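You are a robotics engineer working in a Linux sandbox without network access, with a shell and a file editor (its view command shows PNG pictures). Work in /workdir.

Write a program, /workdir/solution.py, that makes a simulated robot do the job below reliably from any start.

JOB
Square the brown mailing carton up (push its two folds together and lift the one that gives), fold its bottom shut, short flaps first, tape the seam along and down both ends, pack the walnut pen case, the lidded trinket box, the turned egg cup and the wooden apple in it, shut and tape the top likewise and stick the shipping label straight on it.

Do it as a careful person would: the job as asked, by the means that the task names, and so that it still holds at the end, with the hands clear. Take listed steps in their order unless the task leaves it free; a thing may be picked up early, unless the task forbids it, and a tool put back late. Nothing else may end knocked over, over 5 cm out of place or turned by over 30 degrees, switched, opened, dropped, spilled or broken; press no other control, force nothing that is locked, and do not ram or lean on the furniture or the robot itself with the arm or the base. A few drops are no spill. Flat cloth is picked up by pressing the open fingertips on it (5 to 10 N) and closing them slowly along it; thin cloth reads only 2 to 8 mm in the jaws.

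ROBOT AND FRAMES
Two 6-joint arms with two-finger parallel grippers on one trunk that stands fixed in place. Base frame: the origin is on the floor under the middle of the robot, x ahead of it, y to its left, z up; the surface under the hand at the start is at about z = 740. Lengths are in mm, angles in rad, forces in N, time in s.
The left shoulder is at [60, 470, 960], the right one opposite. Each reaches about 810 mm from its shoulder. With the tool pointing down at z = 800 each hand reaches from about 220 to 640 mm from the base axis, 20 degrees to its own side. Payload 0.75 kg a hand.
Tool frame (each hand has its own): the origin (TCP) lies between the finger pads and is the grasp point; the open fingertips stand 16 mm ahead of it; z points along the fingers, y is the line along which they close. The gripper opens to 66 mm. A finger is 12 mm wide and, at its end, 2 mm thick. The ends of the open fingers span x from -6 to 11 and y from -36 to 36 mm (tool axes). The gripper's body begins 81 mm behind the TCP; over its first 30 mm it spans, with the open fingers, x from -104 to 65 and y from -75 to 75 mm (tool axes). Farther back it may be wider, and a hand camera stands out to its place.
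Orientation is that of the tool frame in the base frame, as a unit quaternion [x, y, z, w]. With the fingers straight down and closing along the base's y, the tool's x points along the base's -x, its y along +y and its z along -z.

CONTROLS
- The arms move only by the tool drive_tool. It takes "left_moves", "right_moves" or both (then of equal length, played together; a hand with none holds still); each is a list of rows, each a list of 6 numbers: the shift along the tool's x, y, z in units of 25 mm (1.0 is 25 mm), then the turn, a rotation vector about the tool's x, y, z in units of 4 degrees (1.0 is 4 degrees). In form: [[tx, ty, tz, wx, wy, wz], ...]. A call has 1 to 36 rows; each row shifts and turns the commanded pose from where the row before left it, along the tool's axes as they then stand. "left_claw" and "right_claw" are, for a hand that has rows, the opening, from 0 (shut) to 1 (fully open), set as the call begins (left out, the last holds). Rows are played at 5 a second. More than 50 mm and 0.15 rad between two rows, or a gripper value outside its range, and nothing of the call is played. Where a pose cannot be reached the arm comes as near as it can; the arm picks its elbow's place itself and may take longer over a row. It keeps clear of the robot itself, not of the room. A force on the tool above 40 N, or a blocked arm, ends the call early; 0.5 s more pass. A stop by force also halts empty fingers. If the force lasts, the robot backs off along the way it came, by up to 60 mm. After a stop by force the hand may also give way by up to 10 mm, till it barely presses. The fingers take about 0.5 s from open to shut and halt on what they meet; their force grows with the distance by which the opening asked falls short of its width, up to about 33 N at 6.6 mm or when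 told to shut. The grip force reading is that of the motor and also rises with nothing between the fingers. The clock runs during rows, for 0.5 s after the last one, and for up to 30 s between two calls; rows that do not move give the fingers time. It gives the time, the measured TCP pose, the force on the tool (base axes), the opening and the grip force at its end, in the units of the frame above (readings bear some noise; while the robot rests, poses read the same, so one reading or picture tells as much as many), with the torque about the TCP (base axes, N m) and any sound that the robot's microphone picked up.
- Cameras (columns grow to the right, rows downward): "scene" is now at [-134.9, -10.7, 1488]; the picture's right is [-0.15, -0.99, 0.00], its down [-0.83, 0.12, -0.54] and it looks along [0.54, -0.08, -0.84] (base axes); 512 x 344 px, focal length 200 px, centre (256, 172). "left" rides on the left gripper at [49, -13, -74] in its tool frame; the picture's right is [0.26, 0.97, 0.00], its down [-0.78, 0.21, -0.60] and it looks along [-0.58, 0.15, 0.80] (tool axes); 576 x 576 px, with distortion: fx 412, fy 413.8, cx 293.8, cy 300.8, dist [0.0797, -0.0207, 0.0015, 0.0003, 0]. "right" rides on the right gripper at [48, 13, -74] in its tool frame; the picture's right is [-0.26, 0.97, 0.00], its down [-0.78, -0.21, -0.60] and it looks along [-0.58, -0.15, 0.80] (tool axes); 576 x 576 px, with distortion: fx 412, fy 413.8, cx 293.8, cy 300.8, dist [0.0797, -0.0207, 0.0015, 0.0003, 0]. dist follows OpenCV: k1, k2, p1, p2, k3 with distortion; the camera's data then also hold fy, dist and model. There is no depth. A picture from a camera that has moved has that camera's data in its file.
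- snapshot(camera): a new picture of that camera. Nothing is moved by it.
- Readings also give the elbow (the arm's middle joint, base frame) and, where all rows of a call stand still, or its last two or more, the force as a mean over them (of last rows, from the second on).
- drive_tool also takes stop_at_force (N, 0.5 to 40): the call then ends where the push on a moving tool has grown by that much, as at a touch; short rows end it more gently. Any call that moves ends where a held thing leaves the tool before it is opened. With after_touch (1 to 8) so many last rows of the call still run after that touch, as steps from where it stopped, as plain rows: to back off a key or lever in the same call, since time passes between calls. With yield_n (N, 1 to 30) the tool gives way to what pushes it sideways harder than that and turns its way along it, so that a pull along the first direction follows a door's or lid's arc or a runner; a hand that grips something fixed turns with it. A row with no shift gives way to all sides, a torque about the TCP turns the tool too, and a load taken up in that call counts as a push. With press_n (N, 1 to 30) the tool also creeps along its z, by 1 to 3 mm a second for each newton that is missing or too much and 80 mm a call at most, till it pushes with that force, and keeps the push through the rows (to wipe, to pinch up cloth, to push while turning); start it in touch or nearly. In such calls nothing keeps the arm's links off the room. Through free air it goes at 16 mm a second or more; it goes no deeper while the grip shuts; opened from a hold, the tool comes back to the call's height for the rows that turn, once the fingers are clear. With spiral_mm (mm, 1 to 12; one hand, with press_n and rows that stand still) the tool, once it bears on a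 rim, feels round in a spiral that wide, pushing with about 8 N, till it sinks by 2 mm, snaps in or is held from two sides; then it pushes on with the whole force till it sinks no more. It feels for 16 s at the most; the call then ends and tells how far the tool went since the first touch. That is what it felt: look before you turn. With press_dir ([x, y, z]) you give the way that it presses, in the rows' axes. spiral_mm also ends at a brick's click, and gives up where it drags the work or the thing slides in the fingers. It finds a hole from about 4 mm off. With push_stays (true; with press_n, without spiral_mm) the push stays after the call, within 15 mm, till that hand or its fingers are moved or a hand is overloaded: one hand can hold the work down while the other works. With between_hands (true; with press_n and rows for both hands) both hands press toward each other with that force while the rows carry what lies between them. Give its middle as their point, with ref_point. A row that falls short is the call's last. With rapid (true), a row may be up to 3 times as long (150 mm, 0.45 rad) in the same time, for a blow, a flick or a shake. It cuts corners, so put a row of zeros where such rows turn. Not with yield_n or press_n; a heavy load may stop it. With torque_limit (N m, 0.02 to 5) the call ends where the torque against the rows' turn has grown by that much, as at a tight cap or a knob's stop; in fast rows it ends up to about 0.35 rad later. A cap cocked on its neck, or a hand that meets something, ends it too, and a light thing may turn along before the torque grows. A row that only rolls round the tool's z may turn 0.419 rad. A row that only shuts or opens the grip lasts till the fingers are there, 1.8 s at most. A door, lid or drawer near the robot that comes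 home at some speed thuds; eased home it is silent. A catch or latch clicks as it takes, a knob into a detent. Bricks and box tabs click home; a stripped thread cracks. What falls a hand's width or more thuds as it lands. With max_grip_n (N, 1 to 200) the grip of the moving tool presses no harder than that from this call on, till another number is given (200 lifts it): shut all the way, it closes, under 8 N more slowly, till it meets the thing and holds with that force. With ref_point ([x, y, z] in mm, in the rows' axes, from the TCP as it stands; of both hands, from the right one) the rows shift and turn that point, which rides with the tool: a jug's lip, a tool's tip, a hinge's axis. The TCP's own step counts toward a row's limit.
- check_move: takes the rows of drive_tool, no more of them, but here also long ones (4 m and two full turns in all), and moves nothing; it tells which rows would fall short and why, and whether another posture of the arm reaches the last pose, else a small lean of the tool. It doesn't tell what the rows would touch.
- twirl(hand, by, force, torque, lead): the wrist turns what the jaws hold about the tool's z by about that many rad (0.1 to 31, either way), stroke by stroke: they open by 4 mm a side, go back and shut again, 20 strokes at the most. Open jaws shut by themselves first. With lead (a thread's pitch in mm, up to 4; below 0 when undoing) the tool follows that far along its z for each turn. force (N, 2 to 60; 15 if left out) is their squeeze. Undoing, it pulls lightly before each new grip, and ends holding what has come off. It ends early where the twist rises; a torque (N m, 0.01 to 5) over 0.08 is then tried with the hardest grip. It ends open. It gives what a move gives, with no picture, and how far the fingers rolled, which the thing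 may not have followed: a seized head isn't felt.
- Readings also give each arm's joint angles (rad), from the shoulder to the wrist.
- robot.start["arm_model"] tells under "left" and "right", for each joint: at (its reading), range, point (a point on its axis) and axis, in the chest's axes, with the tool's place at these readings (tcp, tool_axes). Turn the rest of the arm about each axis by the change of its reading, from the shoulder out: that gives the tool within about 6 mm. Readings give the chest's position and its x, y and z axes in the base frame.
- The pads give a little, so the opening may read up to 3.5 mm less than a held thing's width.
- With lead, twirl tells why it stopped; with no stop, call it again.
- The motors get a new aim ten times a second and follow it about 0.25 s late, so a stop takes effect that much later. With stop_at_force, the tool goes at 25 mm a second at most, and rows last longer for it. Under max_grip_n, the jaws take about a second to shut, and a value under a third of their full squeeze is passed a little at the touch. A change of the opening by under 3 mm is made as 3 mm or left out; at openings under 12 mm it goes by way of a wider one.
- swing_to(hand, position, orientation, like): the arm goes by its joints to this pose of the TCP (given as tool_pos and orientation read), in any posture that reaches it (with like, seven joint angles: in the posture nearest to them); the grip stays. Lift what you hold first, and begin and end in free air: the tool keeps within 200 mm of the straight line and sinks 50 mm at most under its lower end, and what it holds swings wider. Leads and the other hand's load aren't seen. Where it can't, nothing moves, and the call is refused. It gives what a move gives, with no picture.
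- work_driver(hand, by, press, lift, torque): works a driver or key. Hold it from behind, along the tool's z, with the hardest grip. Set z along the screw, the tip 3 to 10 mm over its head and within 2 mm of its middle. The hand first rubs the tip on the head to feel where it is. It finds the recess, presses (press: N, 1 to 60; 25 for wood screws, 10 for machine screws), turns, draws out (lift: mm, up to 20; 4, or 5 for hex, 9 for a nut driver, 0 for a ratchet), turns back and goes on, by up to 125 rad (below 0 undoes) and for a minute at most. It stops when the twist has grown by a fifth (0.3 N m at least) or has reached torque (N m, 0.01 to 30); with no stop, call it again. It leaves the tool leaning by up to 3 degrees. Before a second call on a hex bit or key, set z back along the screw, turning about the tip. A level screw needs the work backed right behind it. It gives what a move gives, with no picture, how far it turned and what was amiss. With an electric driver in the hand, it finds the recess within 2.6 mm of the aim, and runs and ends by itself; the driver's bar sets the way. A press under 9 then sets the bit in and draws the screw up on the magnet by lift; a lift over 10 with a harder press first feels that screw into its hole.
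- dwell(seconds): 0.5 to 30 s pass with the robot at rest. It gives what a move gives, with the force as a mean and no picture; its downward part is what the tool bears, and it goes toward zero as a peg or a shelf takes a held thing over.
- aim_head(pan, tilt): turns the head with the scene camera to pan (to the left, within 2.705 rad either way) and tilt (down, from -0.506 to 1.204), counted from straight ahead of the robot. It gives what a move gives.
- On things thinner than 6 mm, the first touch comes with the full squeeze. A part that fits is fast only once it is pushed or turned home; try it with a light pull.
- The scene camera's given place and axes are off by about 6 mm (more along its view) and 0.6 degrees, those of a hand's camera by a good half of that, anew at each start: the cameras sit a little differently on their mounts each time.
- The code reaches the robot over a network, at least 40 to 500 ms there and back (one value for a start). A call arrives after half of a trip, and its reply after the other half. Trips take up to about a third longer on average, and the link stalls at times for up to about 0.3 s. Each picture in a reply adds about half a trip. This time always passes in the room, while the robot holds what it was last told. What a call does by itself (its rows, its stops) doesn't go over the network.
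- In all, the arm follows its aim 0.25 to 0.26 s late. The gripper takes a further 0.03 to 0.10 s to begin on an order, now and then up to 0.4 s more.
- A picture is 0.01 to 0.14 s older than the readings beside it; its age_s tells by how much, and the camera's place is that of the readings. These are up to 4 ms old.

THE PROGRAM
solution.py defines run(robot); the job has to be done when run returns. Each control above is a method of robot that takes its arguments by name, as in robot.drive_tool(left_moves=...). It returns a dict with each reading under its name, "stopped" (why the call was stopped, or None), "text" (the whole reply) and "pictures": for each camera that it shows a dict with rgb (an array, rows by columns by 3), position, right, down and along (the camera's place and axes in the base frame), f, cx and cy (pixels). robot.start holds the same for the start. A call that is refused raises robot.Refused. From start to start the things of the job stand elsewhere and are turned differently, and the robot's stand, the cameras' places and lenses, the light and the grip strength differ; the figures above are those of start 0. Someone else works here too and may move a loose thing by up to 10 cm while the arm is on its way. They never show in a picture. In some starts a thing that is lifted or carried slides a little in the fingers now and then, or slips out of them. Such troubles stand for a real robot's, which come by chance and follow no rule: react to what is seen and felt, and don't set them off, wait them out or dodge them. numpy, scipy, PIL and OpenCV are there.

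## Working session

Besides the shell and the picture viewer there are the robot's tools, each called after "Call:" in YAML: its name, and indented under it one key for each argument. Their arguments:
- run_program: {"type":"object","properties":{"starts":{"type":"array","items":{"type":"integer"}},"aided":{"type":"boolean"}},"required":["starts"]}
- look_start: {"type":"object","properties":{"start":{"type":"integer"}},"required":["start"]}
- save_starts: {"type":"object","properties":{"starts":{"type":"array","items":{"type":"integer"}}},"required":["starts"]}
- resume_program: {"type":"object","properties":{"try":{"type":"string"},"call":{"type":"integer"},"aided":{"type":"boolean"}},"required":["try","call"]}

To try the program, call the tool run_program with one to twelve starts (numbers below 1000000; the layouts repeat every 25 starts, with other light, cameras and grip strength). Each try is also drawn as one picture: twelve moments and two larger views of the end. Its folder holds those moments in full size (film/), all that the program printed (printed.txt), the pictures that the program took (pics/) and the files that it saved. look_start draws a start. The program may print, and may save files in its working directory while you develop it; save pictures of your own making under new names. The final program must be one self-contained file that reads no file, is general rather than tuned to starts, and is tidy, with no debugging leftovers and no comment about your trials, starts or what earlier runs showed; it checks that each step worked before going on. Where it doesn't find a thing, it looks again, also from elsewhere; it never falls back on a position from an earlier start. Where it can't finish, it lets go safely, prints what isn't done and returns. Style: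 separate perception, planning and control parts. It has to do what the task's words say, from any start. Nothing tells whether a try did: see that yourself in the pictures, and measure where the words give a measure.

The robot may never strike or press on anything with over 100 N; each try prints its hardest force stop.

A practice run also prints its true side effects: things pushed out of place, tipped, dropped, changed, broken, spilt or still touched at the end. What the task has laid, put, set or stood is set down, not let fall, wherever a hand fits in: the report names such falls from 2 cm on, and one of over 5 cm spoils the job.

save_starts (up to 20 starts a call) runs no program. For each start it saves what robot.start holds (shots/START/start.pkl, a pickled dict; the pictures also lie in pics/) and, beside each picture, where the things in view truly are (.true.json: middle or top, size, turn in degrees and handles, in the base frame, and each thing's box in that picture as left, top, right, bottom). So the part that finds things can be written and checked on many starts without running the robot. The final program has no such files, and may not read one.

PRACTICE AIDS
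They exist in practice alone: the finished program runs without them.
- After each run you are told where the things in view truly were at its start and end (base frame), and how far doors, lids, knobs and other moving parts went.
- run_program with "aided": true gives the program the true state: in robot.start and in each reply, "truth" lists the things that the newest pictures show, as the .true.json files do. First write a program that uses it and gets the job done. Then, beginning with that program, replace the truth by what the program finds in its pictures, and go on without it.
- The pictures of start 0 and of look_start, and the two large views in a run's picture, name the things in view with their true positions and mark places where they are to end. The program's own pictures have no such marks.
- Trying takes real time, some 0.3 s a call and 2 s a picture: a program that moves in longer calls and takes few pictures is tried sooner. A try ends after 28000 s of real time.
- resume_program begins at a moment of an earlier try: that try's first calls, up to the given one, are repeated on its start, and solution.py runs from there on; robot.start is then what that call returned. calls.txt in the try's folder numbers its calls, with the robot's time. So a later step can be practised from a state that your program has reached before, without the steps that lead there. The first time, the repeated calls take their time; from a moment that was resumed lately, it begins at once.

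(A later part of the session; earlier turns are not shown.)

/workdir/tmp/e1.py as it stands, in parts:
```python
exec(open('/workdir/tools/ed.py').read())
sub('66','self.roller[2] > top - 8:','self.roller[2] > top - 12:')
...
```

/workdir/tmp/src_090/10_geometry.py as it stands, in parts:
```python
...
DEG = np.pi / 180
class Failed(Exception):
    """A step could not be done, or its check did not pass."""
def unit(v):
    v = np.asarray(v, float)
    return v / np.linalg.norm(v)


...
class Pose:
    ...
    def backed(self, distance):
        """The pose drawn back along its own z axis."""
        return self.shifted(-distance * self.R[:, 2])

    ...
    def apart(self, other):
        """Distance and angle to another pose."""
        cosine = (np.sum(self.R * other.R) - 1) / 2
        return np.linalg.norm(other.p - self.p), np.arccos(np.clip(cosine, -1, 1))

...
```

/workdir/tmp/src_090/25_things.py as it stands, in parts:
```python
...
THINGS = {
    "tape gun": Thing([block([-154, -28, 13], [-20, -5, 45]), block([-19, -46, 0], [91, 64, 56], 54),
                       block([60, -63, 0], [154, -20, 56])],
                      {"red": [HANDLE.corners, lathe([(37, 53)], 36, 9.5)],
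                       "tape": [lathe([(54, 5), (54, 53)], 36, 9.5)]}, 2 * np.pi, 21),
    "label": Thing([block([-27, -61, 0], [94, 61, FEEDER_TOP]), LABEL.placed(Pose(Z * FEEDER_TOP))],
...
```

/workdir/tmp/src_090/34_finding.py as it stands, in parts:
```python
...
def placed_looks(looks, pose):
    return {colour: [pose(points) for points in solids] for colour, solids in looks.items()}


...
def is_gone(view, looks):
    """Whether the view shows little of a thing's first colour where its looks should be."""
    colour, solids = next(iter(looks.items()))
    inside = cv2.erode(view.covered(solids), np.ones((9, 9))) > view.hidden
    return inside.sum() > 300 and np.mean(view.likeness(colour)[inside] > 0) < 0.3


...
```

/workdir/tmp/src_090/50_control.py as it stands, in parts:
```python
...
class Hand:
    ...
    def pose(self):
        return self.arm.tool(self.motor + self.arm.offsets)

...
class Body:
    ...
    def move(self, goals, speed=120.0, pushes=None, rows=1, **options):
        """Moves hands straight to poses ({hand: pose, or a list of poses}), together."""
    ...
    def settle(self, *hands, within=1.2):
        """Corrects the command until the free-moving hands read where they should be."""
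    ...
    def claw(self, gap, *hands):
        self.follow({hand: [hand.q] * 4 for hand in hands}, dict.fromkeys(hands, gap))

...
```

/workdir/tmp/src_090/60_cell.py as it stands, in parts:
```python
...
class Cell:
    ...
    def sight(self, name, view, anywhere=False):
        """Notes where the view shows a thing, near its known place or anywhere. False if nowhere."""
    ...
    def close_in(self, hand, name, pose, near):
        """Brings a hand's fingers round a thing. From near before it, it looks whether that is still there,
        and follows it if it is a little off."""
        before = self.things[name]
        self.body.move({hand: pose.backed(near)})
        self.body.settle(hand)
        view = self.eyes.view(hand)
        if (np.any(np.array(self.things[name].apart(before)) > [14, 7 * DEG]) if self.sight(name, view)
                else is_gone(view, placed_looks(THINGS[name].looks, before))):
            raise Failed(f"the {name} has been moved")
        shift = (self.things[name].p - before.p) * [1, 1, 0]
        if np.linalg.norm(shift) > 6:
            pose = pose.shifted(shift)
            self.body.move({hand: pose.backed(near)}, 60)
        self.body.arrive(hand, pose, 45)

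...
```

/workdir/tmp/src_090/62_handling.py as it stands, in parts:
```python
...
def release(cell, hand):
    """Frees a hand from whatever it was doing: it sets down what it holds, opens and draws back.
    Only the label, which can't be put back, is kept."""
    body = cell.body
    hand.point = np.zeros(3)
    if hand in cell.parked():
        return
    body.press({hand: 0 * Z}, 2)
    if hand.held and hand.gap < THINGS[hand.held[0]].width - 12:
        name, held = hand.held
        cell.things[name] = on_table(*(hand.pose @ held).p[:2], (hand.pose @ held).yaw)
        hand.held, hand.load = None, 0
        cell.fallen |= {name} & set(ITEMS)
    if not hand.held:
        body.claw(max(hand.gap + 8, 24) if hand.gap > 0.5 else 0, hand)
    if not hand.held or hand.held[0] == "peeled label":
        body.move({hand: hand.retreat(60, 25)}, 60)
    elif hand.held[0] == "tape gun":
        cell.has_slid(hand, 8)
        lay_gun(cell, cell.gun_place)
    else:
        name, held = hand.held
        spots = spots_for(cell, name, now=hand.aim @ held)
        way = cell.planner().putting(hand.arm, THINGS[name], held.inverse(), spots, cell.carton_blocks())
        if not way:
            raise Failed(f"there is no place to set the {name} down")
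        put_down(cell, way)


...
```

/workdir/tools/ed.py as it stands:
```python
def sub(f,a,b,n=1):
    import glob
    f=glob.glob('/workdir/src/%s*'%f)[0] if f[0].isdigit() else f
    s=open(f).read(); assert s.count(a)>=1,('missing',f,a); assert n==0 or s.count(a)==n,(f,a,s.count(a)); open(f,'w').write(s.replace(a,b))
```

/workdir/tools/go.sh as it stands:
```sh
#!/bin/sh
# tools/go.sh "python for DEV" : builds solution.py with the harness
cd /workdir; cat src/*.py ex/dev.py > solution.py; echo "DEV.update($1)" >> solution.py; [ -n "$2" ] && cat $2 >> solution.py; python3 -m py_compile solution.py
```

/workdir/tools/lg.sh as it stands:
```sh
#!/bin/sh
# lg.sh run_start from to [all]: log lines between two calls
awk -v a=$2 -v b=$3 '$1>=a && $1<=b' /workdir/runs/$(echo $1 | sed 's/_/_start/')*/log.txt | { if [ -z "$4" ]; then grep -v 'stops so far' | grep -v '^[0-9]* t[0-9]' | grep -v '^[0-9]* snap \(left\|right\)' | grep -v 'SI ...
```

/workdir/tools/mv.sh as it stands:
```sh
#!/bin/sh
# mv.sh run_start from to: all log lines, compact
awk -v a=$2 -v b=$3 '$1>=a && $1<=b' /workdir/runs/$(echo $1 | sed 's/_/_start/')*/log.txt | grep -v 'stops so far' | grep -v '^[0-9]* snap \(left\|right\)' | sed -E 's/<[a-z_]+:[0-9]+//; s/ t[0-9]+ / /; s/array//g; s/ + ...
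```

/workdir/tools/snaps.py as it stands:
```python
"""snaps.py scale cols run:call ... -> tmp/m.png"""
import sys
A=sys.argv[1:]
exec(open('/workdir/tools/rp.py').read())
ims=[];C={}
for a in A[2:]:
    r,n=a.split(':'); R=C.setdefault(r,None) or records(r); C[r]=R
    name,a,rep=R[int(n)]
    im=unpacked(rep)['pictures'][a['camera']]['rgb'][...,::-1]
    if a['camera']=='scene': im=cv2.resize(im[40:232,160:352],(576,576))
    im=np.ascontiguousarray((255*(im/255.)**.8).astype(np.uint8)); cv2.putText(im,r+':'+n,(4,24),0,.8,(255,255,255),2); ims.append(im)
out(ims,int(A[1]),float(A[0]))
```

View /workdir/tmp/m.png

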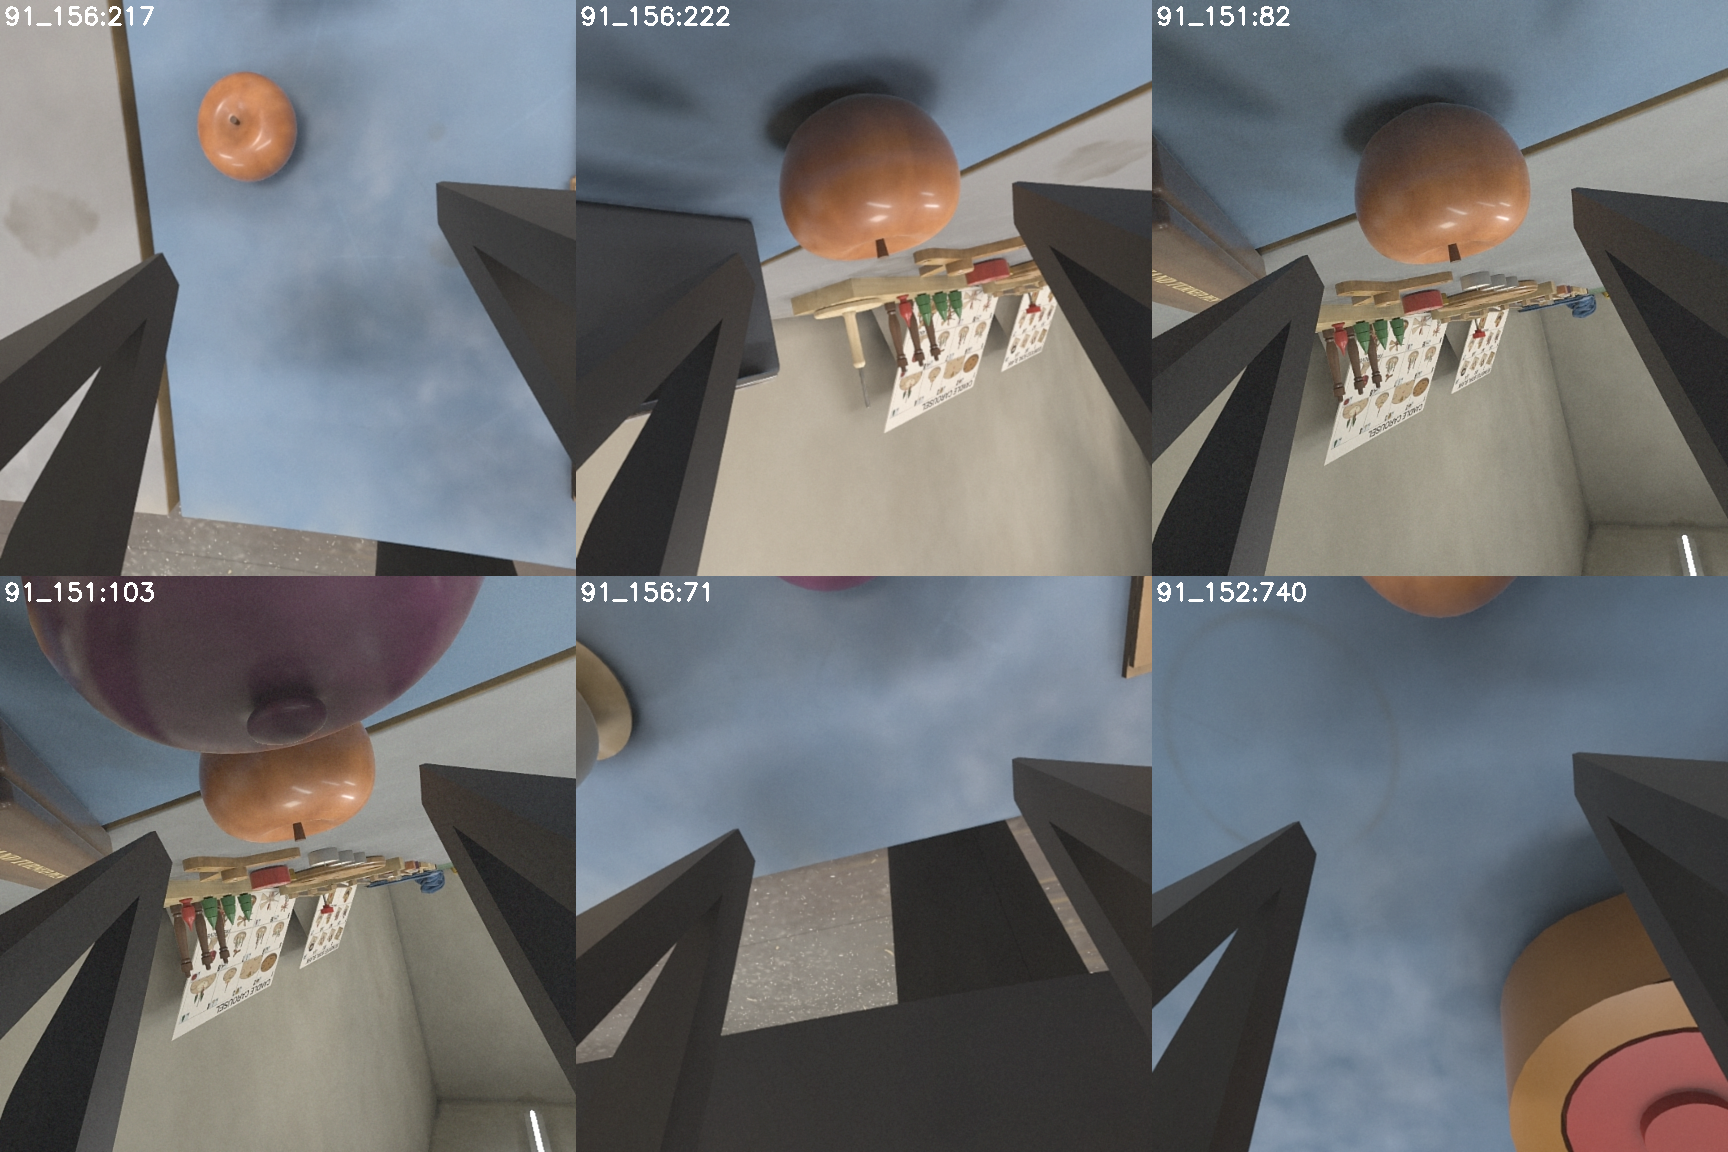

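```bash
cd /workdir && tools/mv.sh 091_161 119 124 | head; grep -a "SIGHT trinket" runs/091_start161/log.txt | awk '$1>119' | head -4 | cut -c1-120; cat > tmp/t.py <<'E'
exec(open('tools/ed.py').read())
sub('60','''        and follows it if it is a little off."""
        before = self.things[name]
        self.body.move({hand: pose.backed(near)})
        self.body.settle(hand)
        view = self.eyes.view(hand)
        if (np.any(np.array(self.things[name].apart(before)) > [14, 7 * DEG]) if self.sight(name, view)
                else is_gone(view, placed_looks(THINGS[name].looks, before))):
            raise Failed(f"the {name} has been moved")
        shift = (self.things[name].p - before.p) * [1, 1, 0]
''','''        and follows it if it is a little off. Along the line of sight, the picture tells little."""
        before = self.things[name]
        self.body.move({hand: pose.backed(near)})
        self.body.settle(hand)
        view = self.eyes.view(hand)
        gone = not self.sight(name, view) and is_gone(view, placed_looks(THINGS[name].looks, before))
        off, line = self.things[name].p - before.p, unit(pose.p - view.pose.p)
        shift = (off - off @ line * line) * [1, 1, 0]
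        if gone or np.linalg.norm(shift) > 14 or np.any(np.array(self.things[name].apart(before)) > [32, 7 * DEG]):
            raise Failed(f"the {name} has been moved")
''')
E
python3 tmp/t.py; grep -a -h "STOP" runs/0[789]*_start*/log.txt | grep -a -c "force on the tool"; for f in runs/0[789]*_start*/log.txt; do grep -a -A3 "STOP.*force on the tool" $f | grep -a "  at " | sed 's/:[0-9]*//g' | awk -v f=$f '{print f, $(NF-6),$(NF-4),$(NF-2)}'; done
```

```text
119 put_down:2400| r [597 -336 770] lag [-0 -0 -1] F [0 0 2] gap 46
120 claw:2102| r [596 -335 770] lag [0 -1 -0] F [-1 1 2] gap 59
121 put_down:2402| r [596 -335 836] lag [0 -1 -2] F [2 0 -2] gap 59
123 park:2198| r [307 -472 1182] lag [6 1 0] F [3 -1 2] gap 59
130 SIGHT trinket box None True [ 622.9 -394.6] 30 err [-2.3 -0.5] 0.0 age 0 0.1s
198 SIGHT trinket box None True [ 625.7 -396.4] 30 err [ 0.5 -2.2] 0.0 age 0 0.0s
669 SIGHT trinket box None True [ 624.5 -395. ] 30 err [-0.7 -0.9] 0.0 age 0 0.0s
696 SIGHT trinket box None True [ 624.7 -395.3] 30 err [-0.5 -1.2] 0.0 age 0 0.0s
11
runs/073_start10/log.txt <lambda> stick_label settle
runs/073_start9/log.txt move_item grip_on claw
runs/074_start0/log.txt <lambda> fold_flaps trace
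runs/079_start52/log.txt square_up open_out settle
runs/079_start65/log.txt gives raise_fold move
runs/079_start65/log.txt square_up open_out settle
runs/083_start110/log.txt up_far_wall roll move
runs/084_start120/log.txt <lambda> stand_up claw
runs/084_start123/log.txt <lambda> stand_up claw
runs/085_start132/log.txt square_up overfold move
runs/091_start161/log.txt move_item put_down move
```

```bash
cd /workdir && grep -a "snap" runs/091_start161/log.txt | awk '$1>60 && $1<135' | cut -c1-30 | tr '\n' ';'; W=150 tools/lg.sh 091_161 44 135 'SIGHT\|MOVING\|WORKPL' | head -40; python3 tools/snaps.py 1 3 91_161:99 91_161:130 91_161:198
```

```text
72 snap right btf=0 fbf=0 ftf=;77 snap right btf=0 fbf=0 ftf=;95 snap right bbf=0 btf=0 bw=1;99 snap right bbf=0 btf=0 bw=1;126 snap scene bbf=0;127 snap scene bbf=0;128 snap left bbf=0;129 snap right bbf=0;130 snap scene bbf=0;133 snap right fbf=0 ftf=0 lbf;46 SIGHT tape gun None True [ 478.6 -656.8] 11 err [-4.3 1.3] -0.8 age 11 0.0s
46 SIGHT label None True [572.4 -8.7] 3 err [ 2.8 -1.2] -1.0 age 0 0.0s
46 SIGHT trinket box None True [ 426.4 -101.2] 0 err [3.2 0.3] 0.0 age 0 0.0s
46 SIGHT apple None True [433.9 26.4] 0 err [6.6 1.9] 0.0 age 0 0.0s
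46 SIGHT pen case None True [ 629.1 -248.3] 11 err [ 1.9 -2.1] -0.6 age 0 0.0s
46 SIGHT egg cup None True [295.9 -23.2] 0 err [1.2 2.1] 0.0 age 0 0.0s
46 WORKPLACE ([(([ 415.1, -289.6]), -80), (([ 402., -200.]), -80)], ['trinket box', 'apple', 'pen case', 'egg cup']) 6.9s
46 MOVING [('right', 30, ([ 629.1, -248.3]), 10), ('right', 23, ([ 340., -605.]), 10)] 0.0s
48 SIGHT pen case right True [ 625.5 -247.3] 11 err [-1.7 -1.2] -0.8 age 0 0.0s
48 MOVING [('right', 33, ([ 625.5, -247.3]), 10), ('right', 23, ([ 340., -605.]), 10)] 0.0s
54 SIGHT pen case right True [ 624.7 -246.9] 10 err [-2.5 -0.8] -1.2 age 0 0.0s
69 MOVING [('right', 13, ([433.9, 26.4]), 10), ('right', 15, ([ 580., -560.]), 10)] 0.0s
72 SIGHT apple right True [429.3 25.3] 0 err [2. 0.8] 0.0 age 0 0.0s
72 MOVING [('right', 18, ([429.3, 25.3]), 10), ('right', 15, ([ 580., -560.]), 10)] 0.0s
77 SIGHT apple right True [428.8 25.3] 0 err [1.5 0.7] 0.0 age 0 0.1s
92 MOVING [('right', 32, ([ 426.4, -101.2]), 0), ('right', 19, ([ 620., -395.]), 0)] 0.0s
95 SIGHT trinket box right True [422.8 -99.9] 0 err [-0.4 1.6] 0.0 age 0 0.0s
95 MOVING [('right', 34, ([422.8, -99.9]), 0), ('right', 19, ([ 620., -395.]), 0)] 0.0s
99 SIGHT trinket box right True [ 423.4 -100.5] 0 err [0.2 1. ] 0.0 age 0 0.0s
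126 SIGHT tape gun None True [ 478.7 -656.9] 11 err [-4.3 1.2] -0.9 age 12 0.3s
130 SIGHT tape gun None True [ 478.6 -657. ] 11 err [-4.4 1.1] -0.9 age 16 0.0s
130 SIGHT label None True [572.4 -8.7] 3 err [ 2.8 -1.2] -1.0 age 0 0.0s
130 SIGHT trinket box None True [ 622.9 -394.6] 30 err [-2.3 -0.5] 0.0 age 0 0.1s
130 SIGHT apple None True [ 583.1 -560.9] 15 err [-1.2 -3.5] 0.0 age 0 0.0s
130 SIGHT pen case None True [ 338.5 -602.7] 154 err [-2.1 0.4] -1.2 age 0 0.0s
130 SIGHT egg cup None True [296.2 -23.1] 0 err [1.5 2.3] 0.0 age 0 0.0s
130 WORKPLACE ([(([ 414.9, -289.8]), -80), (([ 402., -200.]), -80)], ['egg cup']) 5.6s
130 MOVING [('right', 42, ([296.2, -23.1]), 0), ('right', 15, ([ 640., -470.]), 0)] 0.0s
133 SIGHT egg cup right True [296.3 -24.1] 0 err [1.7 1.2] 0.0 age 0 0.0s
133 MOVING [('right', 42, ([296.3, -24.1]), 0), ('right', 15, ([ 640., -470.]), 0)] 0.0s
```

View /workdir/tmp/m.png

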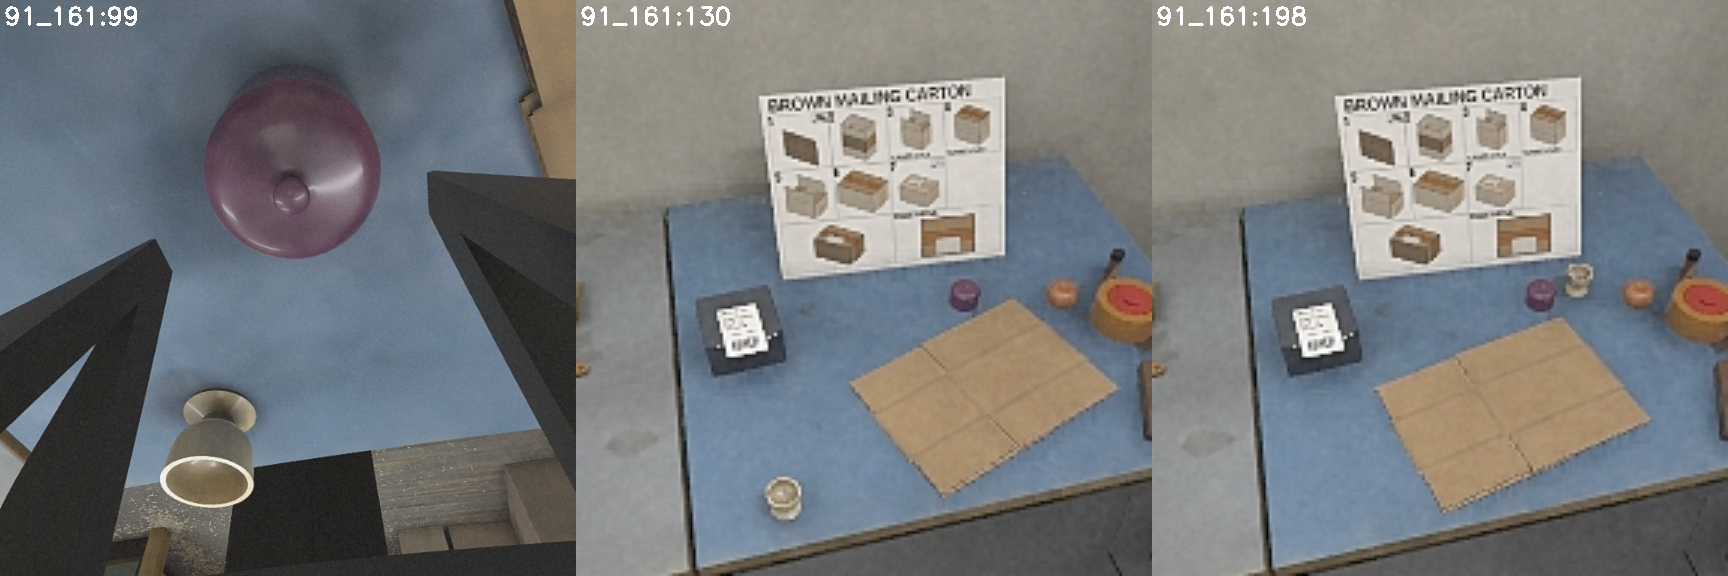

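```bash
cd /workdir && cat > tmp/t.py <<'E'
exec(open('tools/ed.py').read())
sub('62','''    if hand.held and hand.gap < THINGS[hand.held[0]].width - 12:
        name, held''','''    if hand.held:
        body.claw(0, hand)    # a stop may have halted fingers that are empty
    if hand.held and hand.gap < THINGS[hand.held[0]].width - 12:
        name, held''')
E
python3 tmp/t.py; python3 tools/mock.py 2 3 13 6 | grep -a "OK\|FAIL\|Trouble\|Error"; tools/go.sh "tries=12"
```

```text
Traceback (most recent call last):
  File "/workdir/tools/mock.py", line 96, in <module>
    try: stepper(job,step)
         ~~~~~~~^^^^^^^^^^
  File "<string>", line 56, in stepper
  File "/workdir/solution.py", line 3195, in make_room
    slide(cell, place)
            ^^^^^^^^^^
  File "/workdir/solution.py", line 2535, in clear
    (names if moved in names else hemming).remove(moved)
            ^^^^^^^^^^^^^^^^^^^^^^^^^^^^^^^^^^^^^^^^^^^^
  File "/workdir/solution.py", line 2535, in <genexpr>
    (names if moved in names else hemming).remove(moved)
                                                      ^^
  File "/workdir/solution.py", line 2519, in put_aside
    take_gun(cell)
       ~~~~~^^^^^^
  File "/workdir/solution.py", line 2519, in <genexpr>
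    take_gun(cell)
           ~^^^^^^
  File "/workdir/solution.py", line 2390, in move_item
    grip_on(cell, hand, name, take.detail.inverse() @ take[1])
    ^^^^^^^^^^^^^^^^^^^^^^^^^^^^^^^^^^^^^^
  File "/workdir/solution.py", line 2317, in close_in
    else is_gone(view, placed_looks(THINGS[name].looks, before))):
                                                      ^^^^^^^^^
AttributeError: 'int' object has no attribute 'pose'
```

Call:
run_program:
  starts: [162,163,164,165,166,167,168,169,170,171,172,173]
  aided: true

```text
start 162: the program ran to its end; ended at 1980 s after 1137 calls; force stops 0; side effects: none; picture: runs/092_start162/film.png
truly, at the start (base frame, mm): brown mailing carton middle [403.0, -99.0, 742.0], turned -71.0 degrees; walnut pen case middle [649.0, -178.0, 753.0], turned -72.0 degrees; brown mailing carton inside top [361.0, -113.0, 813.0], turned -71.0 degrees; lidded trinket box middle [563.0, 93.0, 761.0], turned -29.0 degrees; turned egg cup middle [373.0, 65.0, 761.0], turned -85.0 degrees; wooden apple middle [326.0, 157.0, 760.0], turned 24.0 degrees; shipping label middle [669.0, 130.0, 815.0], turned -74.0 degrees; brown mailing carton back bottom flap middle [366.0, -259.0, 751.0], turned to 0.0 degrees (shut 90.0, open 0.0); brown mailing carton back wall middle [448.0, -232.0, 751.0], turned to 178.0 degrees (shut 90.0, open 0.0); brown mailing carton front bottom flap middle [321.0, -126.0, 742.0], turned to 0.0 degrees (shut 90.0, open 0.0); brown mailing carton left bottom flap middle [314.0, -92.0, 748.0], turned to 0.0 degrees (shut 90.0, open 0.0); brown mailing carton left wall middle [392.0, -66.0, 748.0], turned to 2.0 degrees (shut 90.0, open 0.0); brown mailing carton back top flap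 middle [530.0, -204.0, 751.0], turned to 0.0 degrees (shut 90.0, open 0.0); brown mailing carton front top flap middle [485.0, -72.0, 742.0], turned to 0.0 degrees (shut 90.0, open 0.0); brown mailing carton left top flap middle [470.0, -40.0, 748.0], turned to 0.0 degrees (shut 90.0, open 0.0); label feeder middle [700.0, 140.0, 777.0], turned -74.0 degrees
truly, at the end (base frame, mm): brown mailing carton middle [437.0, -29.0, 792.0], turned -48.0 degrees; shipping label middle [411.0, -56.0, 845.0], turned -137.0 degrees
truly, parts that move: brown mailing carton back bottom flap turns from 90 (shut) to 0 (open) degrees: 0 at the start, -0.8 to 90.3 on the way, 90.1 at the end; brown mailing carton back wall turns from 90 (shut) to 0 (open) degrees: 178 at the start, 45 to 178 on the way, 92.6 at the end; brown mailing carton front bottom flap turns from 90 (shut) to 0 (open) degrees: 0 at the start, -1.1 to 90.3 on the way, 90 at the end; brown mailing carton left bottom flap turns from 90 (shut) to 0 (open) degrees: 0 at the start, -0.1 to 98.2 on the way, 89.8 at the end; brown mailing carton left wall turns from 90 (shut) to 0 (open) degrees: 2 at the start, 2 to 135 on the way, 87.4 at the end; brown mailing carton back top flap turns from 90 (shut) to 0 (open) degrees: 0 at the start, -121.3 to 90.3 on the way, 90.2 at the end; brown mailing carton front top flap turns from 90 (shut) to 0 (open) degrees: 0 at the start, -115.6 to 90.3 on the way, 90.2 at the end; brown mailing carton left top flap turns from 90 (shut) to 0 (open) degrees: 0 at the start, 0 to 108.2 on the way, 89.9 at the end
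Trouble with the step 'make room': the egg cup has been moved.
failed at call 77
Trouble with the step 'square the carton up': neither fold gives.
failed at call 335
ended at call 1137

start 163: the program ran to its end; ended at 1800 s after 1089 calls; force stops 0; side effects: none; picture: runs/092_start163/film.png
truly, at the start (base frame, mm): brown mailing carton middle [434.0, -127.0, 742.0], turned -94.0 degrees; walnut pen case middle [669.0, -128.0, 753.0], turned -63.0 degrees; brown mailing carton inside top [390.0, -124.0, 813.0], turned -94.0 degrees; lidded trinket box middle [380.0, 60.0, 761.0], turned 75.0 degrees; turned egg cup middle [386.0, 141.0, 761.0], turned 141.0 degrees; wooden apple middle [456.0, 30.0, 760.0], turned -93.0 degrees; shipping label middle [593.0, 45.0, 815.0], turned -66.0 degrees; brown mailing carton front bottom flap middle [348.0, -121.0, 742.0], turned to 0.0 degrees (shut 90.0, open 0.0); brown mailing carton left bottom flap middle [354.0, -87.0, 748.0], turned to 0.0 degrees (shut 90.0, open 0.0); brown mailing carton left wall middle [437.0, -92.0, 748.0], turned to 2.0 degrees (shut 90.0, open 0.0); brown mailing carton back bottom flap middle [338.0, -261.0, 751.0], turned to 0.0 degrees (shut 90.0, open 0.0); brown mailing carton back wall middle [424.0, -267.0, 751.0], turned to 178.0 degrees (shut 90.0, open 0.0); brown mailing carton front top flap middle [520.0, -134.0, 742.0], turned to 0.0 degrees (shut 90.0, open 0.0); brown mailing carton left top flap middle [519.0, -98.0, 748.0], turned to 0.0 degrees (shut 90.0, open 0.0); brown mailing carton back top flap middle [511.0, -273.0, 751.0], turned to 0.0 degrees (shut 90.0, open 0.0); red tape gun middle [470.0, -467.0, 769.0], turned 10.0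 degrees
truly, at the end (base frame, mm): brown mailing carton middle [438.0, -33.0, 792.0], turned -47.0 degrees; shipping label middle [407.0, -58.0, 845.0], turned -137.0 degrees
truly, parts that move: brown mailing carton front bottom flap turns from 90 (shut) to 0 (open) degrees: 0 at the start, -1.7 to 90.3 on the way, 90 at the end; brown mailing carton left bottom flap turns from 90 (shut) to 0 (open) degrees: 0 at the start, -0.1 to 101 on the way, 89.7 at the end; brown mailing carton left wall turns from 90 (shut) to 0 (open) degrees: 2 at the start, 2 to 135 on the way, 90.5 at the end; brown mailing carton back bottom flap turns from 90 (shut) to 0 (open) degrees: 0 at the start, -1.1 to 90.3 on the way, 90 at the end; brown mailing carton back wall turns from 90 (shut) to 0 (open) degrees: 178 at the start, 45 to 178 on the way, 89.5 at the end; brown mailing carton front top flap turns from 90 (shut) to 0 (open) degrees: 0 at the start, -115.8 to 90.3 on the way, 90.2 at the end; brown mailing carton left top flap turns from 90 (shut) to 0 (open) degrees: 0 at the start, 0 to 101.7 on the way, 89.9 at the end; brown mailing carton back top flap turns from 90 (shut) to 0 (open) degrees: 0 at the start, -123.1 to 90.3 on the way, 90.2 at the end
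ended at call 1089

start 164: the program ran to its end; ended at 1952 s after 1025 calls; force stops 0; side effects: none; picture: runs/092_start164/film.png
truly, at the start (base frame, mm): brown mailing carton middle [407.0, -147.0, 742.0], turned -93.0 degrees; walnut pen case middle [646.0, -175.0, 753.0], turned -80.0 degrees; brown mailing carton inside top [362.0, -144.0, 813.0], turned -93.0 degrees; lidded trinket box middle [582.0, -11.0, 761.0], turned -37.0 degrees; turned egg cup middle [354.0, 24.0, 761.0], turned -161.0 degrees; wooden apple middle [545.0, 83.0, 760.0], turned -143.0 degrees; shipping label middle [666.0, 105.0, 815.0], turned -94.0 degrees; brown mailing carton back bottom flap middle [312.0, -281.0, 751.0], turned to 0.0 degrees (shut 90.0, open 0.0); brown mailing carton back wall middle [398.0, -287.0, 751.0], turned to 178.0 degrees (shut 90.0, open 0.0); brown mailing carton front bottom flap middle [321.0, -142.0, 742.0], turned to 0.0 degrees (shut 90.0, open 0.0); brown mailing carton left bottom flap middle [327.0, -107.0, 748.0], turned to 0.0 degrees (shut 90.0, open 0.0); brown mailing carton left wall middle [409.0, -112.0, 748.0], turned to 2.0 degrees (shut 90.0, open 0.0); brown mailing carton back top flap middle [485.0, -292.0, 751.0], turned to 0.0 degrees (shut 90.0, open 0.0); brown mailing carton front top flap middle [493.0, -152.0, 742.0], turned to 0.0 degrees (shut 90.0, open 0.0); brown mailing carton left top flap middle [491.0, -117.0, 748.0], turned to 0.0 degrees (shut 90.0, open 0.0); red tape gun middle [564.0, -501.0, 769.0], turned 1.0 degrees
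truly, at the end (base frame, mm): brown mailing carton middle [432.0, -40.0, 792.0], turned -48.0 degrees; shipping label middle [400.0, -68.0, 845.0], turned -138.0 degrees
truly, parts that move: brown mailing carton back bottom flap turns from 90 (shut) to 0 (open) degrees: 0 at the start, 0 to 90.3 on the way, 90 at the end; brown mailing carton back wall turns from 90 (shut) to 0 (open) degrees: 178 at the start, 45 to 178 on the way, 91.1 at the end; brown mailing carton front bottom flap turns from 90 (shut) to 0 (open) degrees: 0 at the start, -1.9 to 90.3 on the way, 90 at the end; brown mailing carton left bottom flap turns from 90 (shut) to 0 (open) degrees: 0 at the start, -0.7 to 101.2 on the way, 89.7 at the end; brown mailing carton left wall turns from 90 (shut) to 0 (open) degrees: 2 at the start, 2 to 135 on the way, 88.9 at the end; brown mailing carton back top flap turns from 90 (shut) to 0 (open) degrees: 0 at the start, -121.3 to 90.4 on the way, 90.2 at the end; brown mailing carton front top flap turns from 90 (shut) to 0 (open) degrees: 0 at the start, -117.9 to 90.3 on the way, 90.3 at the end; brown mailing carton left top flap turns from 90 (shut) to 0 (open) degrees: 0 at the start, 0 to 108.4 on the way, 90 at the end
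ended at call 1025

start 165: the program ran to its end; ended at 79 s after 72 calls; force stops 0; side effects: none; picture: runs/092_start165/film.png
truly, at the start (base frame, mm): brown mailing carton middle [389.0, -119.0, 742.0], turned -100.0 degrees; walnut pen case middle [632.0, -67.0, 753.0], turned 45.0 degrees; brown mailing carton inside top [345.0, -112.0, 813.0], turned -100.0 degrees; lidded trinket box middle [305.0, 83.0, 761.0], turned -91.0 degrees; turned egg cup middle [392.0, 207.0, 761.0], turned 84.0 degrees; wooden apple middle [407.0, 108.0, 760.0], turned -54.0 degrees; shipping label middle [584.0, 159.0, 815.0], turned -98.0 degrees; brown mailing carton left wall middle [395.0, -84.0, 748.0], turned to 2.0 degrees (shut 90.0, open 0.0); brown mailing carton back wall middle [365.0, -257.0, 751.0], turned to 178.0 degrees (shut 90.0, open 0.0); brown mailing carton front top flap middle [474.0, -134.0, 742.0], turned to 0.0 degrees (shut 90.0, open 0.0); brown mailing carton left top flap middle [476.0, -98.0, 748.0], turned to 0.0 degrees (shut 90.0, open 0.0); brown mailing carton front bottom flap middle [304.0, -105.0, 742.0], turned to 0.0 degrees (shut 90.0, open 0.0); brown mailing carton left bottom flap middle [314.0, -71.0, 748.0], turned to 0.0 degrees (shut 90.0, open 0.0); brown mailing carton back top flap middle [451.0, -272.0, 751.0], turned to 0.0 degrees (shut 90.0, open 0.0); brown mailing carton back bottom flap middle [280.0, -242.0, 751.0], turned to 0.0 degrees (shut 90.0, open 0.0); label feeder middle [616.0, 154.0, 777.0], turned -98.0 degrees
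truly, at the end (base frame, mm): walnut pen case middle [632.0, -67.0, 753.0], turned 45.0 degrees; brown mailing carton inside top [345.0, -112.0, 813.0], turned -100.0 degrees; lidded trinket box middle [305.0, 83.0, 761.0], turned -91.0 degrees; turned egg cup middle [392.0, 207.0, 761.0], turned 84.0 degrees; wooden apple middle [407.0, 108.0, 760.0], turned -54.0 degrees; shipping label middle [584.0, 159.0, 815.0], turned -98.0 degrees
truly, parts that move: brown mailing carton left wall turns from 90 (shut) to 0 (open) degrees: 2 at the start, 2 to 2 on the way, 2 at the end; brown mailing carton back wall turns from 90 (shut) to 0 (open) degrees: 178 at the start, 178 to 178 on the way, 178 at the end; brown mailing carton front top flap turns from 90 (shut) to 0 (open) degrees: 0 at the start, 0 to 0 on the way, 0 at the end; brown mailing carton left top flap turns from 90 (shut) to 0 (open) degrees: 0 at the start, 0 to 0 on the way, 0 at the end; brown mailing carton front bottom flap turns from 90 (shut) to 0 (open) degrees: 0 at the start, 0 to 0 on the way, 0 at the end; brown mailing carton left bottom flap turns from 90 (shut) to 0 (open) degrees: 0 at the start, 0 to 0 on the way, 0 at the end; brown mailing carton back top flap turns from 90 (shut) to 0 (open) degrees: 0 at the start, 0 to 0 on the way, 0 at the end; brown mailing carton back bottom flap turns from 90 (shut) to 0 (open) degrees: 0 at the start, 0 to 0 on the way, 0 at the end
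Trouble with the step 'look round': the flat carton isn't to be seen.
failed at call 7
Trouble with the step 'look round': the flat carton isn't to be seen.
failed at call 16
Trouble with the step 'look round': the flat carton isn't to be seen.
failed at call 25
Trouble with the step 'look round': the flat carton isn't to be seen.
failed at call 34
Trouble with the step 'look round': the flat carton isn't to be seen.
failed at call 43
Trouble with the step 'look round': the flat carton isn't to be seen.
failed at call 52
Trouble with the step 'look round': the flat carton isn't to be seen.
failed at call 61
Trouble with the step 'look round': the flat carton isn't to be seen.
failed at call 70
Not done from look round call 72

start 166: the program ran to its end; ended at 1814 s after 1065 calls; force stops 1, the hardest at 41 N; side effects: none; picture: runs/092_start166/film.png
truly, at the start (base frame, mm): brown mailing carton middle [405.0, -250.0, 742.0], turned -90.0 degrees; walnut pen case middle [620.0, -185.0, 753.0], turned 36.0 degrees; brown mailing carton inside top [360.0, -250.0, 813.0], turned -90.0 degrees; lidded trinket box middle [301.0, -90.0, 761.0], turned 109.0 degrees; turned egg cup middle [335.0, 2.0, 761.0], turned -83.0 degrees; wooden apple middle [488.0, -67.0, 760.0], turned -130.0 degrees; shipping label middle [598.0, -20.0, 815.0], turned -90.0 degrees; brown mailing carton back wall middle [405.0, -390.0, 751.0], turned to 178.0 degrees (shut 90.0, open 0.0); brown mailing carton back top flap middle [491.0, -390.0, 751.0], turned to 0.0 degrees (shut 90.0, open 0.0); brown mailing carton back bottom flap middle [319.0, -390.0, 751.0], turned to 0.0 degrees (shut 90.0, open 0.0); brown mailing carton left wall middle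 [405.0, -215.0, 748.0], turned to 2.0 degrees (shut 90.0, open 0.0); brown mailing carton front top flap middle [491.0, -250.0, 742.0], turned to 0.0 degrees (shut 90.0, open 0.0); brown mailing carton front bottom flap middle [319.0, -250.0, 742.0], turned to 0.0 degrees (shut 90.0, open 0.0); brown mailing carton left top flap middle [487.0, -215.0, 748.0], turned to 0.0 degrees (shut 90.0, open 0.0); brown mailing carton left bottom flap middle [323.0, -215.0, 748.0], turned to 0.0 degrees (shut 90.0, open 0.0); label feeder middle [631.0, -20.0, 777.0], turned -90.0 degrees
truly, at the end (base frame, mm): brown mailing carton middle [422.0, -24.0, 792.0], turned -47.0 degrees; shipping label middle [398.0, -46.0, 845.0], turned -136.0 degrees
truly, parts that move: brown mailing carton back wall turns from 90 (shut) to 0 (open) degrees: 178 at the start, 45 to 178 on the way, 90.9 at the end; brown mailing carton back top flap turns from 90 (shut) to 0 (open) degrees: 0 at the start, -119.7 to 90.3 on the way, 90.2 at the end; brown mailing carton back bottom flap turns from 90 (shut) to 0 (open) degrees: 0 at the start, -1.3 to 90.3 on the way, 90 at the end; brown mailing carton left wall turns from 90 (shut) to 0 (open) degrees: 2 at the start, 2 to 135 on the way, 89.1 at the end; brown mailing carton front top flap turns from 90 (shut) to 0 (open) degrees: 0 at the start, -117.5 to 90.3 on the way, 90.2 at the end; brown mailing carton front bottom flap turns from 90 (shut) to 0 (open) degrees: 0 at the start, -1.8 to 90.3 on the way, 90 at the end; brown mailing carton left top flap turns from 90 (shut) to 0 (open) degrees: 0 at the start, 0 to 101.7 on the way, 89.9 at the end; brown mailing carton left bottom flap turns from 90 (shut) to 0 (open) degrees: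 0 at the start, -0.1 to 95.6 on the way, 89.7 at the end
Trouble with the step 'fold the top shut': a move was stopped (stopped in row 30 (right hand): the force on the tool passed its limit at 41 N (the readings are from after the stop) (hand on the other arm); the commanded pose is now the measured one).
failed at call 753
ended at call 1065

start 167: the program ran to its end; ended at 1062 s after 662 calls; force stops 0; side effects: none; picture: runs/092_start167/film.png
truly, at the start (base frame, mm): brown mailing carton middle [425.0, -132.0, 742.0], turned -93.0 degrees; walnut pen case middle [590.0, -140.0, 753.0], turned 91.0 degrees; brown mailing carton inside top [380.0, -129.0, 813.0], turned -93.0 degrees; lidded trinket box middle [409.0, 58.0, 761.0], turned -61.0 degrees; turned egg cup middle [675.0, -163.0, 761.0], turned -79.0 degrees; wooden apple middle [311.0, 50.0, 760.0], turned -69.0 degrees; shipping label middle [618.0, 109.0, 815.0], turned -107.0 degrees; brown mailing carton back wall middle [416.0, -272.0, 751.0], turned to 178.0 degrees (shut 90.0, open 0.0); brown mailing carton back bottom flap middle [330.0, -266.0, 751.0], turned to 0.0 degrees (shut 90.0, open 0.0); brown mailing carton back top flap middle [502.0, -277.0, 751.0], turned to 0.0 degrees (shut 90.0, open 0.0); brown mailing carton front bottom flap middle [339.0, -127.0, 742.0], turned to 0.0 degrees (shut 90.0, open 0.0); brown mailing carton left wall middle [427.0, -97.0, 748.0], turned to 2.0 degrees (shut 90.0, open 0.0); brown mailing carton left bottom flap middle [345.0, -92.0, 748.0], turned to 0.0 degrees (shut 90.0, open 0.0); brown mailing carton front top flap middle [511.0, -137.0, 742.0], turned to 0.0 degrees (shut 90.0, open 0.0); brown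 mailing carton left top flap middle [509.0, -102.0, 748.0], turned to 0.0 degrees (shut 90.0, open 0.0); red tape gun middle [494.0, -553.0, 769.0], turned 10.0 degrees
truly, at the end (base frame, mm): brown mailing carton middle [436.0, -46.0, 792.0], turned -49.0 degrees; walnut pen case middle [606.0, -62.0, 753.0], turned 91.0 degrees; brown mailing carton inside top [382.0, -93.0, 748.0], turned -49.0 degrees; lidded trinket box middle [378.0, -533.0, 761.0], turned 164.0 degrees; turned egg cup middle [577.0, -441.0, 761.0], turned 161.0 degrees; wooden apple middle [417.0, -472.0, 760.0], turned -54.0 degrees; shipping label middle [618.0, 109.0, 815.0], turned -107.0 degrees; brown mailing carton back top flap middle [303.0, -162.0, 858.0], turned to -65.0 degrees (shut 90.0, open 0.0)
truly, parts that move: brown mailing carton back wall turns from 90 (shut) to 0 (open) degrees: 178 at the start, 45 to 178 on the way, 90 at the end; brown mailing carton back bottom flap turns from 90 (shut) to 0 (open) degrees: 0 at the start, -1.5 to 90.3 on the way, 90.1 at the end; brown mailing carton back top flap turns from 90 (shut) to 0 (open) degrees: 0 at the start, -122.1 to 4.4 on the way, -65 at the end; brown mailing carton front bottom flap turns from 90 (shut) to 0 (open) degrees: 0 at the start, 0 to 90.3 on the way, 90.1 at the end; brown mailing carton left wall turns from 90 (shut) to 0 (open) degrees: 2 at the start, 2 to 135 on the way, 90 at the end; brown mailing carton left bottom flap turns from 90 (shut) to 0 (open) degrees: 0 at the start, 0 to 98.5 on the way, 89.8 at the end; brown mailing carton front top flap turns from 90 (shut) to 0 (open) degrees: 0 at the start, -116.3 to 3.4 on the way, -62.3 at the end; brown mailing carton left top flap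 turns from 90 (shut) to 0 (open) degrees: 0 at the start, 0 to 0 on the way, -0 at the end
Trouble with the step 'make room': the pen case has been moved.
failed at call 55
Trouble with the step 'pack the pen case': the pen case doesn't get into the carton.
failed at call 554
Trouble with the step 'pack the pen case': the pen case doesn't get into the carton.
failed at call 568
Trouble with the step 'pack the pen case': the pen case doesn't get into the carton.
failed at call 582
Trouble with the step 'pack the pen case': the pen case doesn't get into the carton.
failed at call 597
Trouble with the step 'pack the pen case': the pen case doesn't get into the carton.
failed at call 611
Trouble with the step 'pack the pen case': the pen case doesn't get into the carton.
failed at call 626
Trouble with the step 'pack the pen case': the pen case doesn't get into the carton.
failed at call 640
Trouble with the step 'pack the pen case': the pen case doesn't get into the carton.
failed at call 655
Not done from pack the pen case call 662

start 168: the program ran to its end; ended at 1952 s after 1197 calls; force stops 0; side effects: none; picture: runs/092_start168/film.png
truly, at the start (base frame, mm): brown mailing carton middle [371.0, -154.0, 742.0], turned -108.0 degrees; walnut pen case middle [578.0, 9.0, 753.0], turned 63.0 degrees; brown mailing carton inside top [329.0, -140.0, 813.0], turned -108.0 degrees; lidded trinket box middle [295.0, 116.0, 761.0], turned 170.0 degrees; turned egg cup middle [403.0, 114.0, 761.0], turned 11.0 degrees; wooden apple middle [284.0, 212.0, 760.0], turned -164.0 degrees; shipping label middle [487.0, 170.0, 815.0], turned -96.0 degrees; brown mailing carton front top flap middle [453.0, -181.0, 742.0], turned to 0.0 degrees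 (shut 90.0, open 0.0); brown mailing carton left top flap middle [461.0, -147.0, 748.0], turned to 0.0 degrees (shut 90.0, open 0.0); brown mailing carton left wall middle [383.0, -121.0, 748.0], turned to 2.0 degrees (shut 90.0, open 0.0); brown mailing carton back top flap middle [409.0, -314.0, 751.0], turned to 0.0 degrees (shut 90.0, open 0.0); brown mailing carton back wall middle [327.0, -287.0, 751.0], turned to 178.0 degrees (shut 90.0, open 0.0); brown mailing carton left bottom flap middle [304.0, -95.0, 748.0], turned to 0.0 degrees (shut 90.0, open 0.0); brown mailing carton front bottom flap middle [290.0, -127.0, 742.0], turned to 0.0 degrees (shut 90.0, open 0.0); brown mailing carton back bottom flap middle [245.0, -259.0, 751.0], turned to 0.0 degrees (shut 90.0, open 0.0); red tape gun middle [409.0, -478.0, 769.0], turned 9.0 degrees
truly, at the end (base frame, mm): brown mailing carton middle [428.0, -23.0, 792.0], turned -45.0 degrees; shipping label middle [402.0, -47.0, 845.0], turned -135.0 degrees; red tape gun middle [413.0, -481.0, 769.0], turned 8.0 degrees
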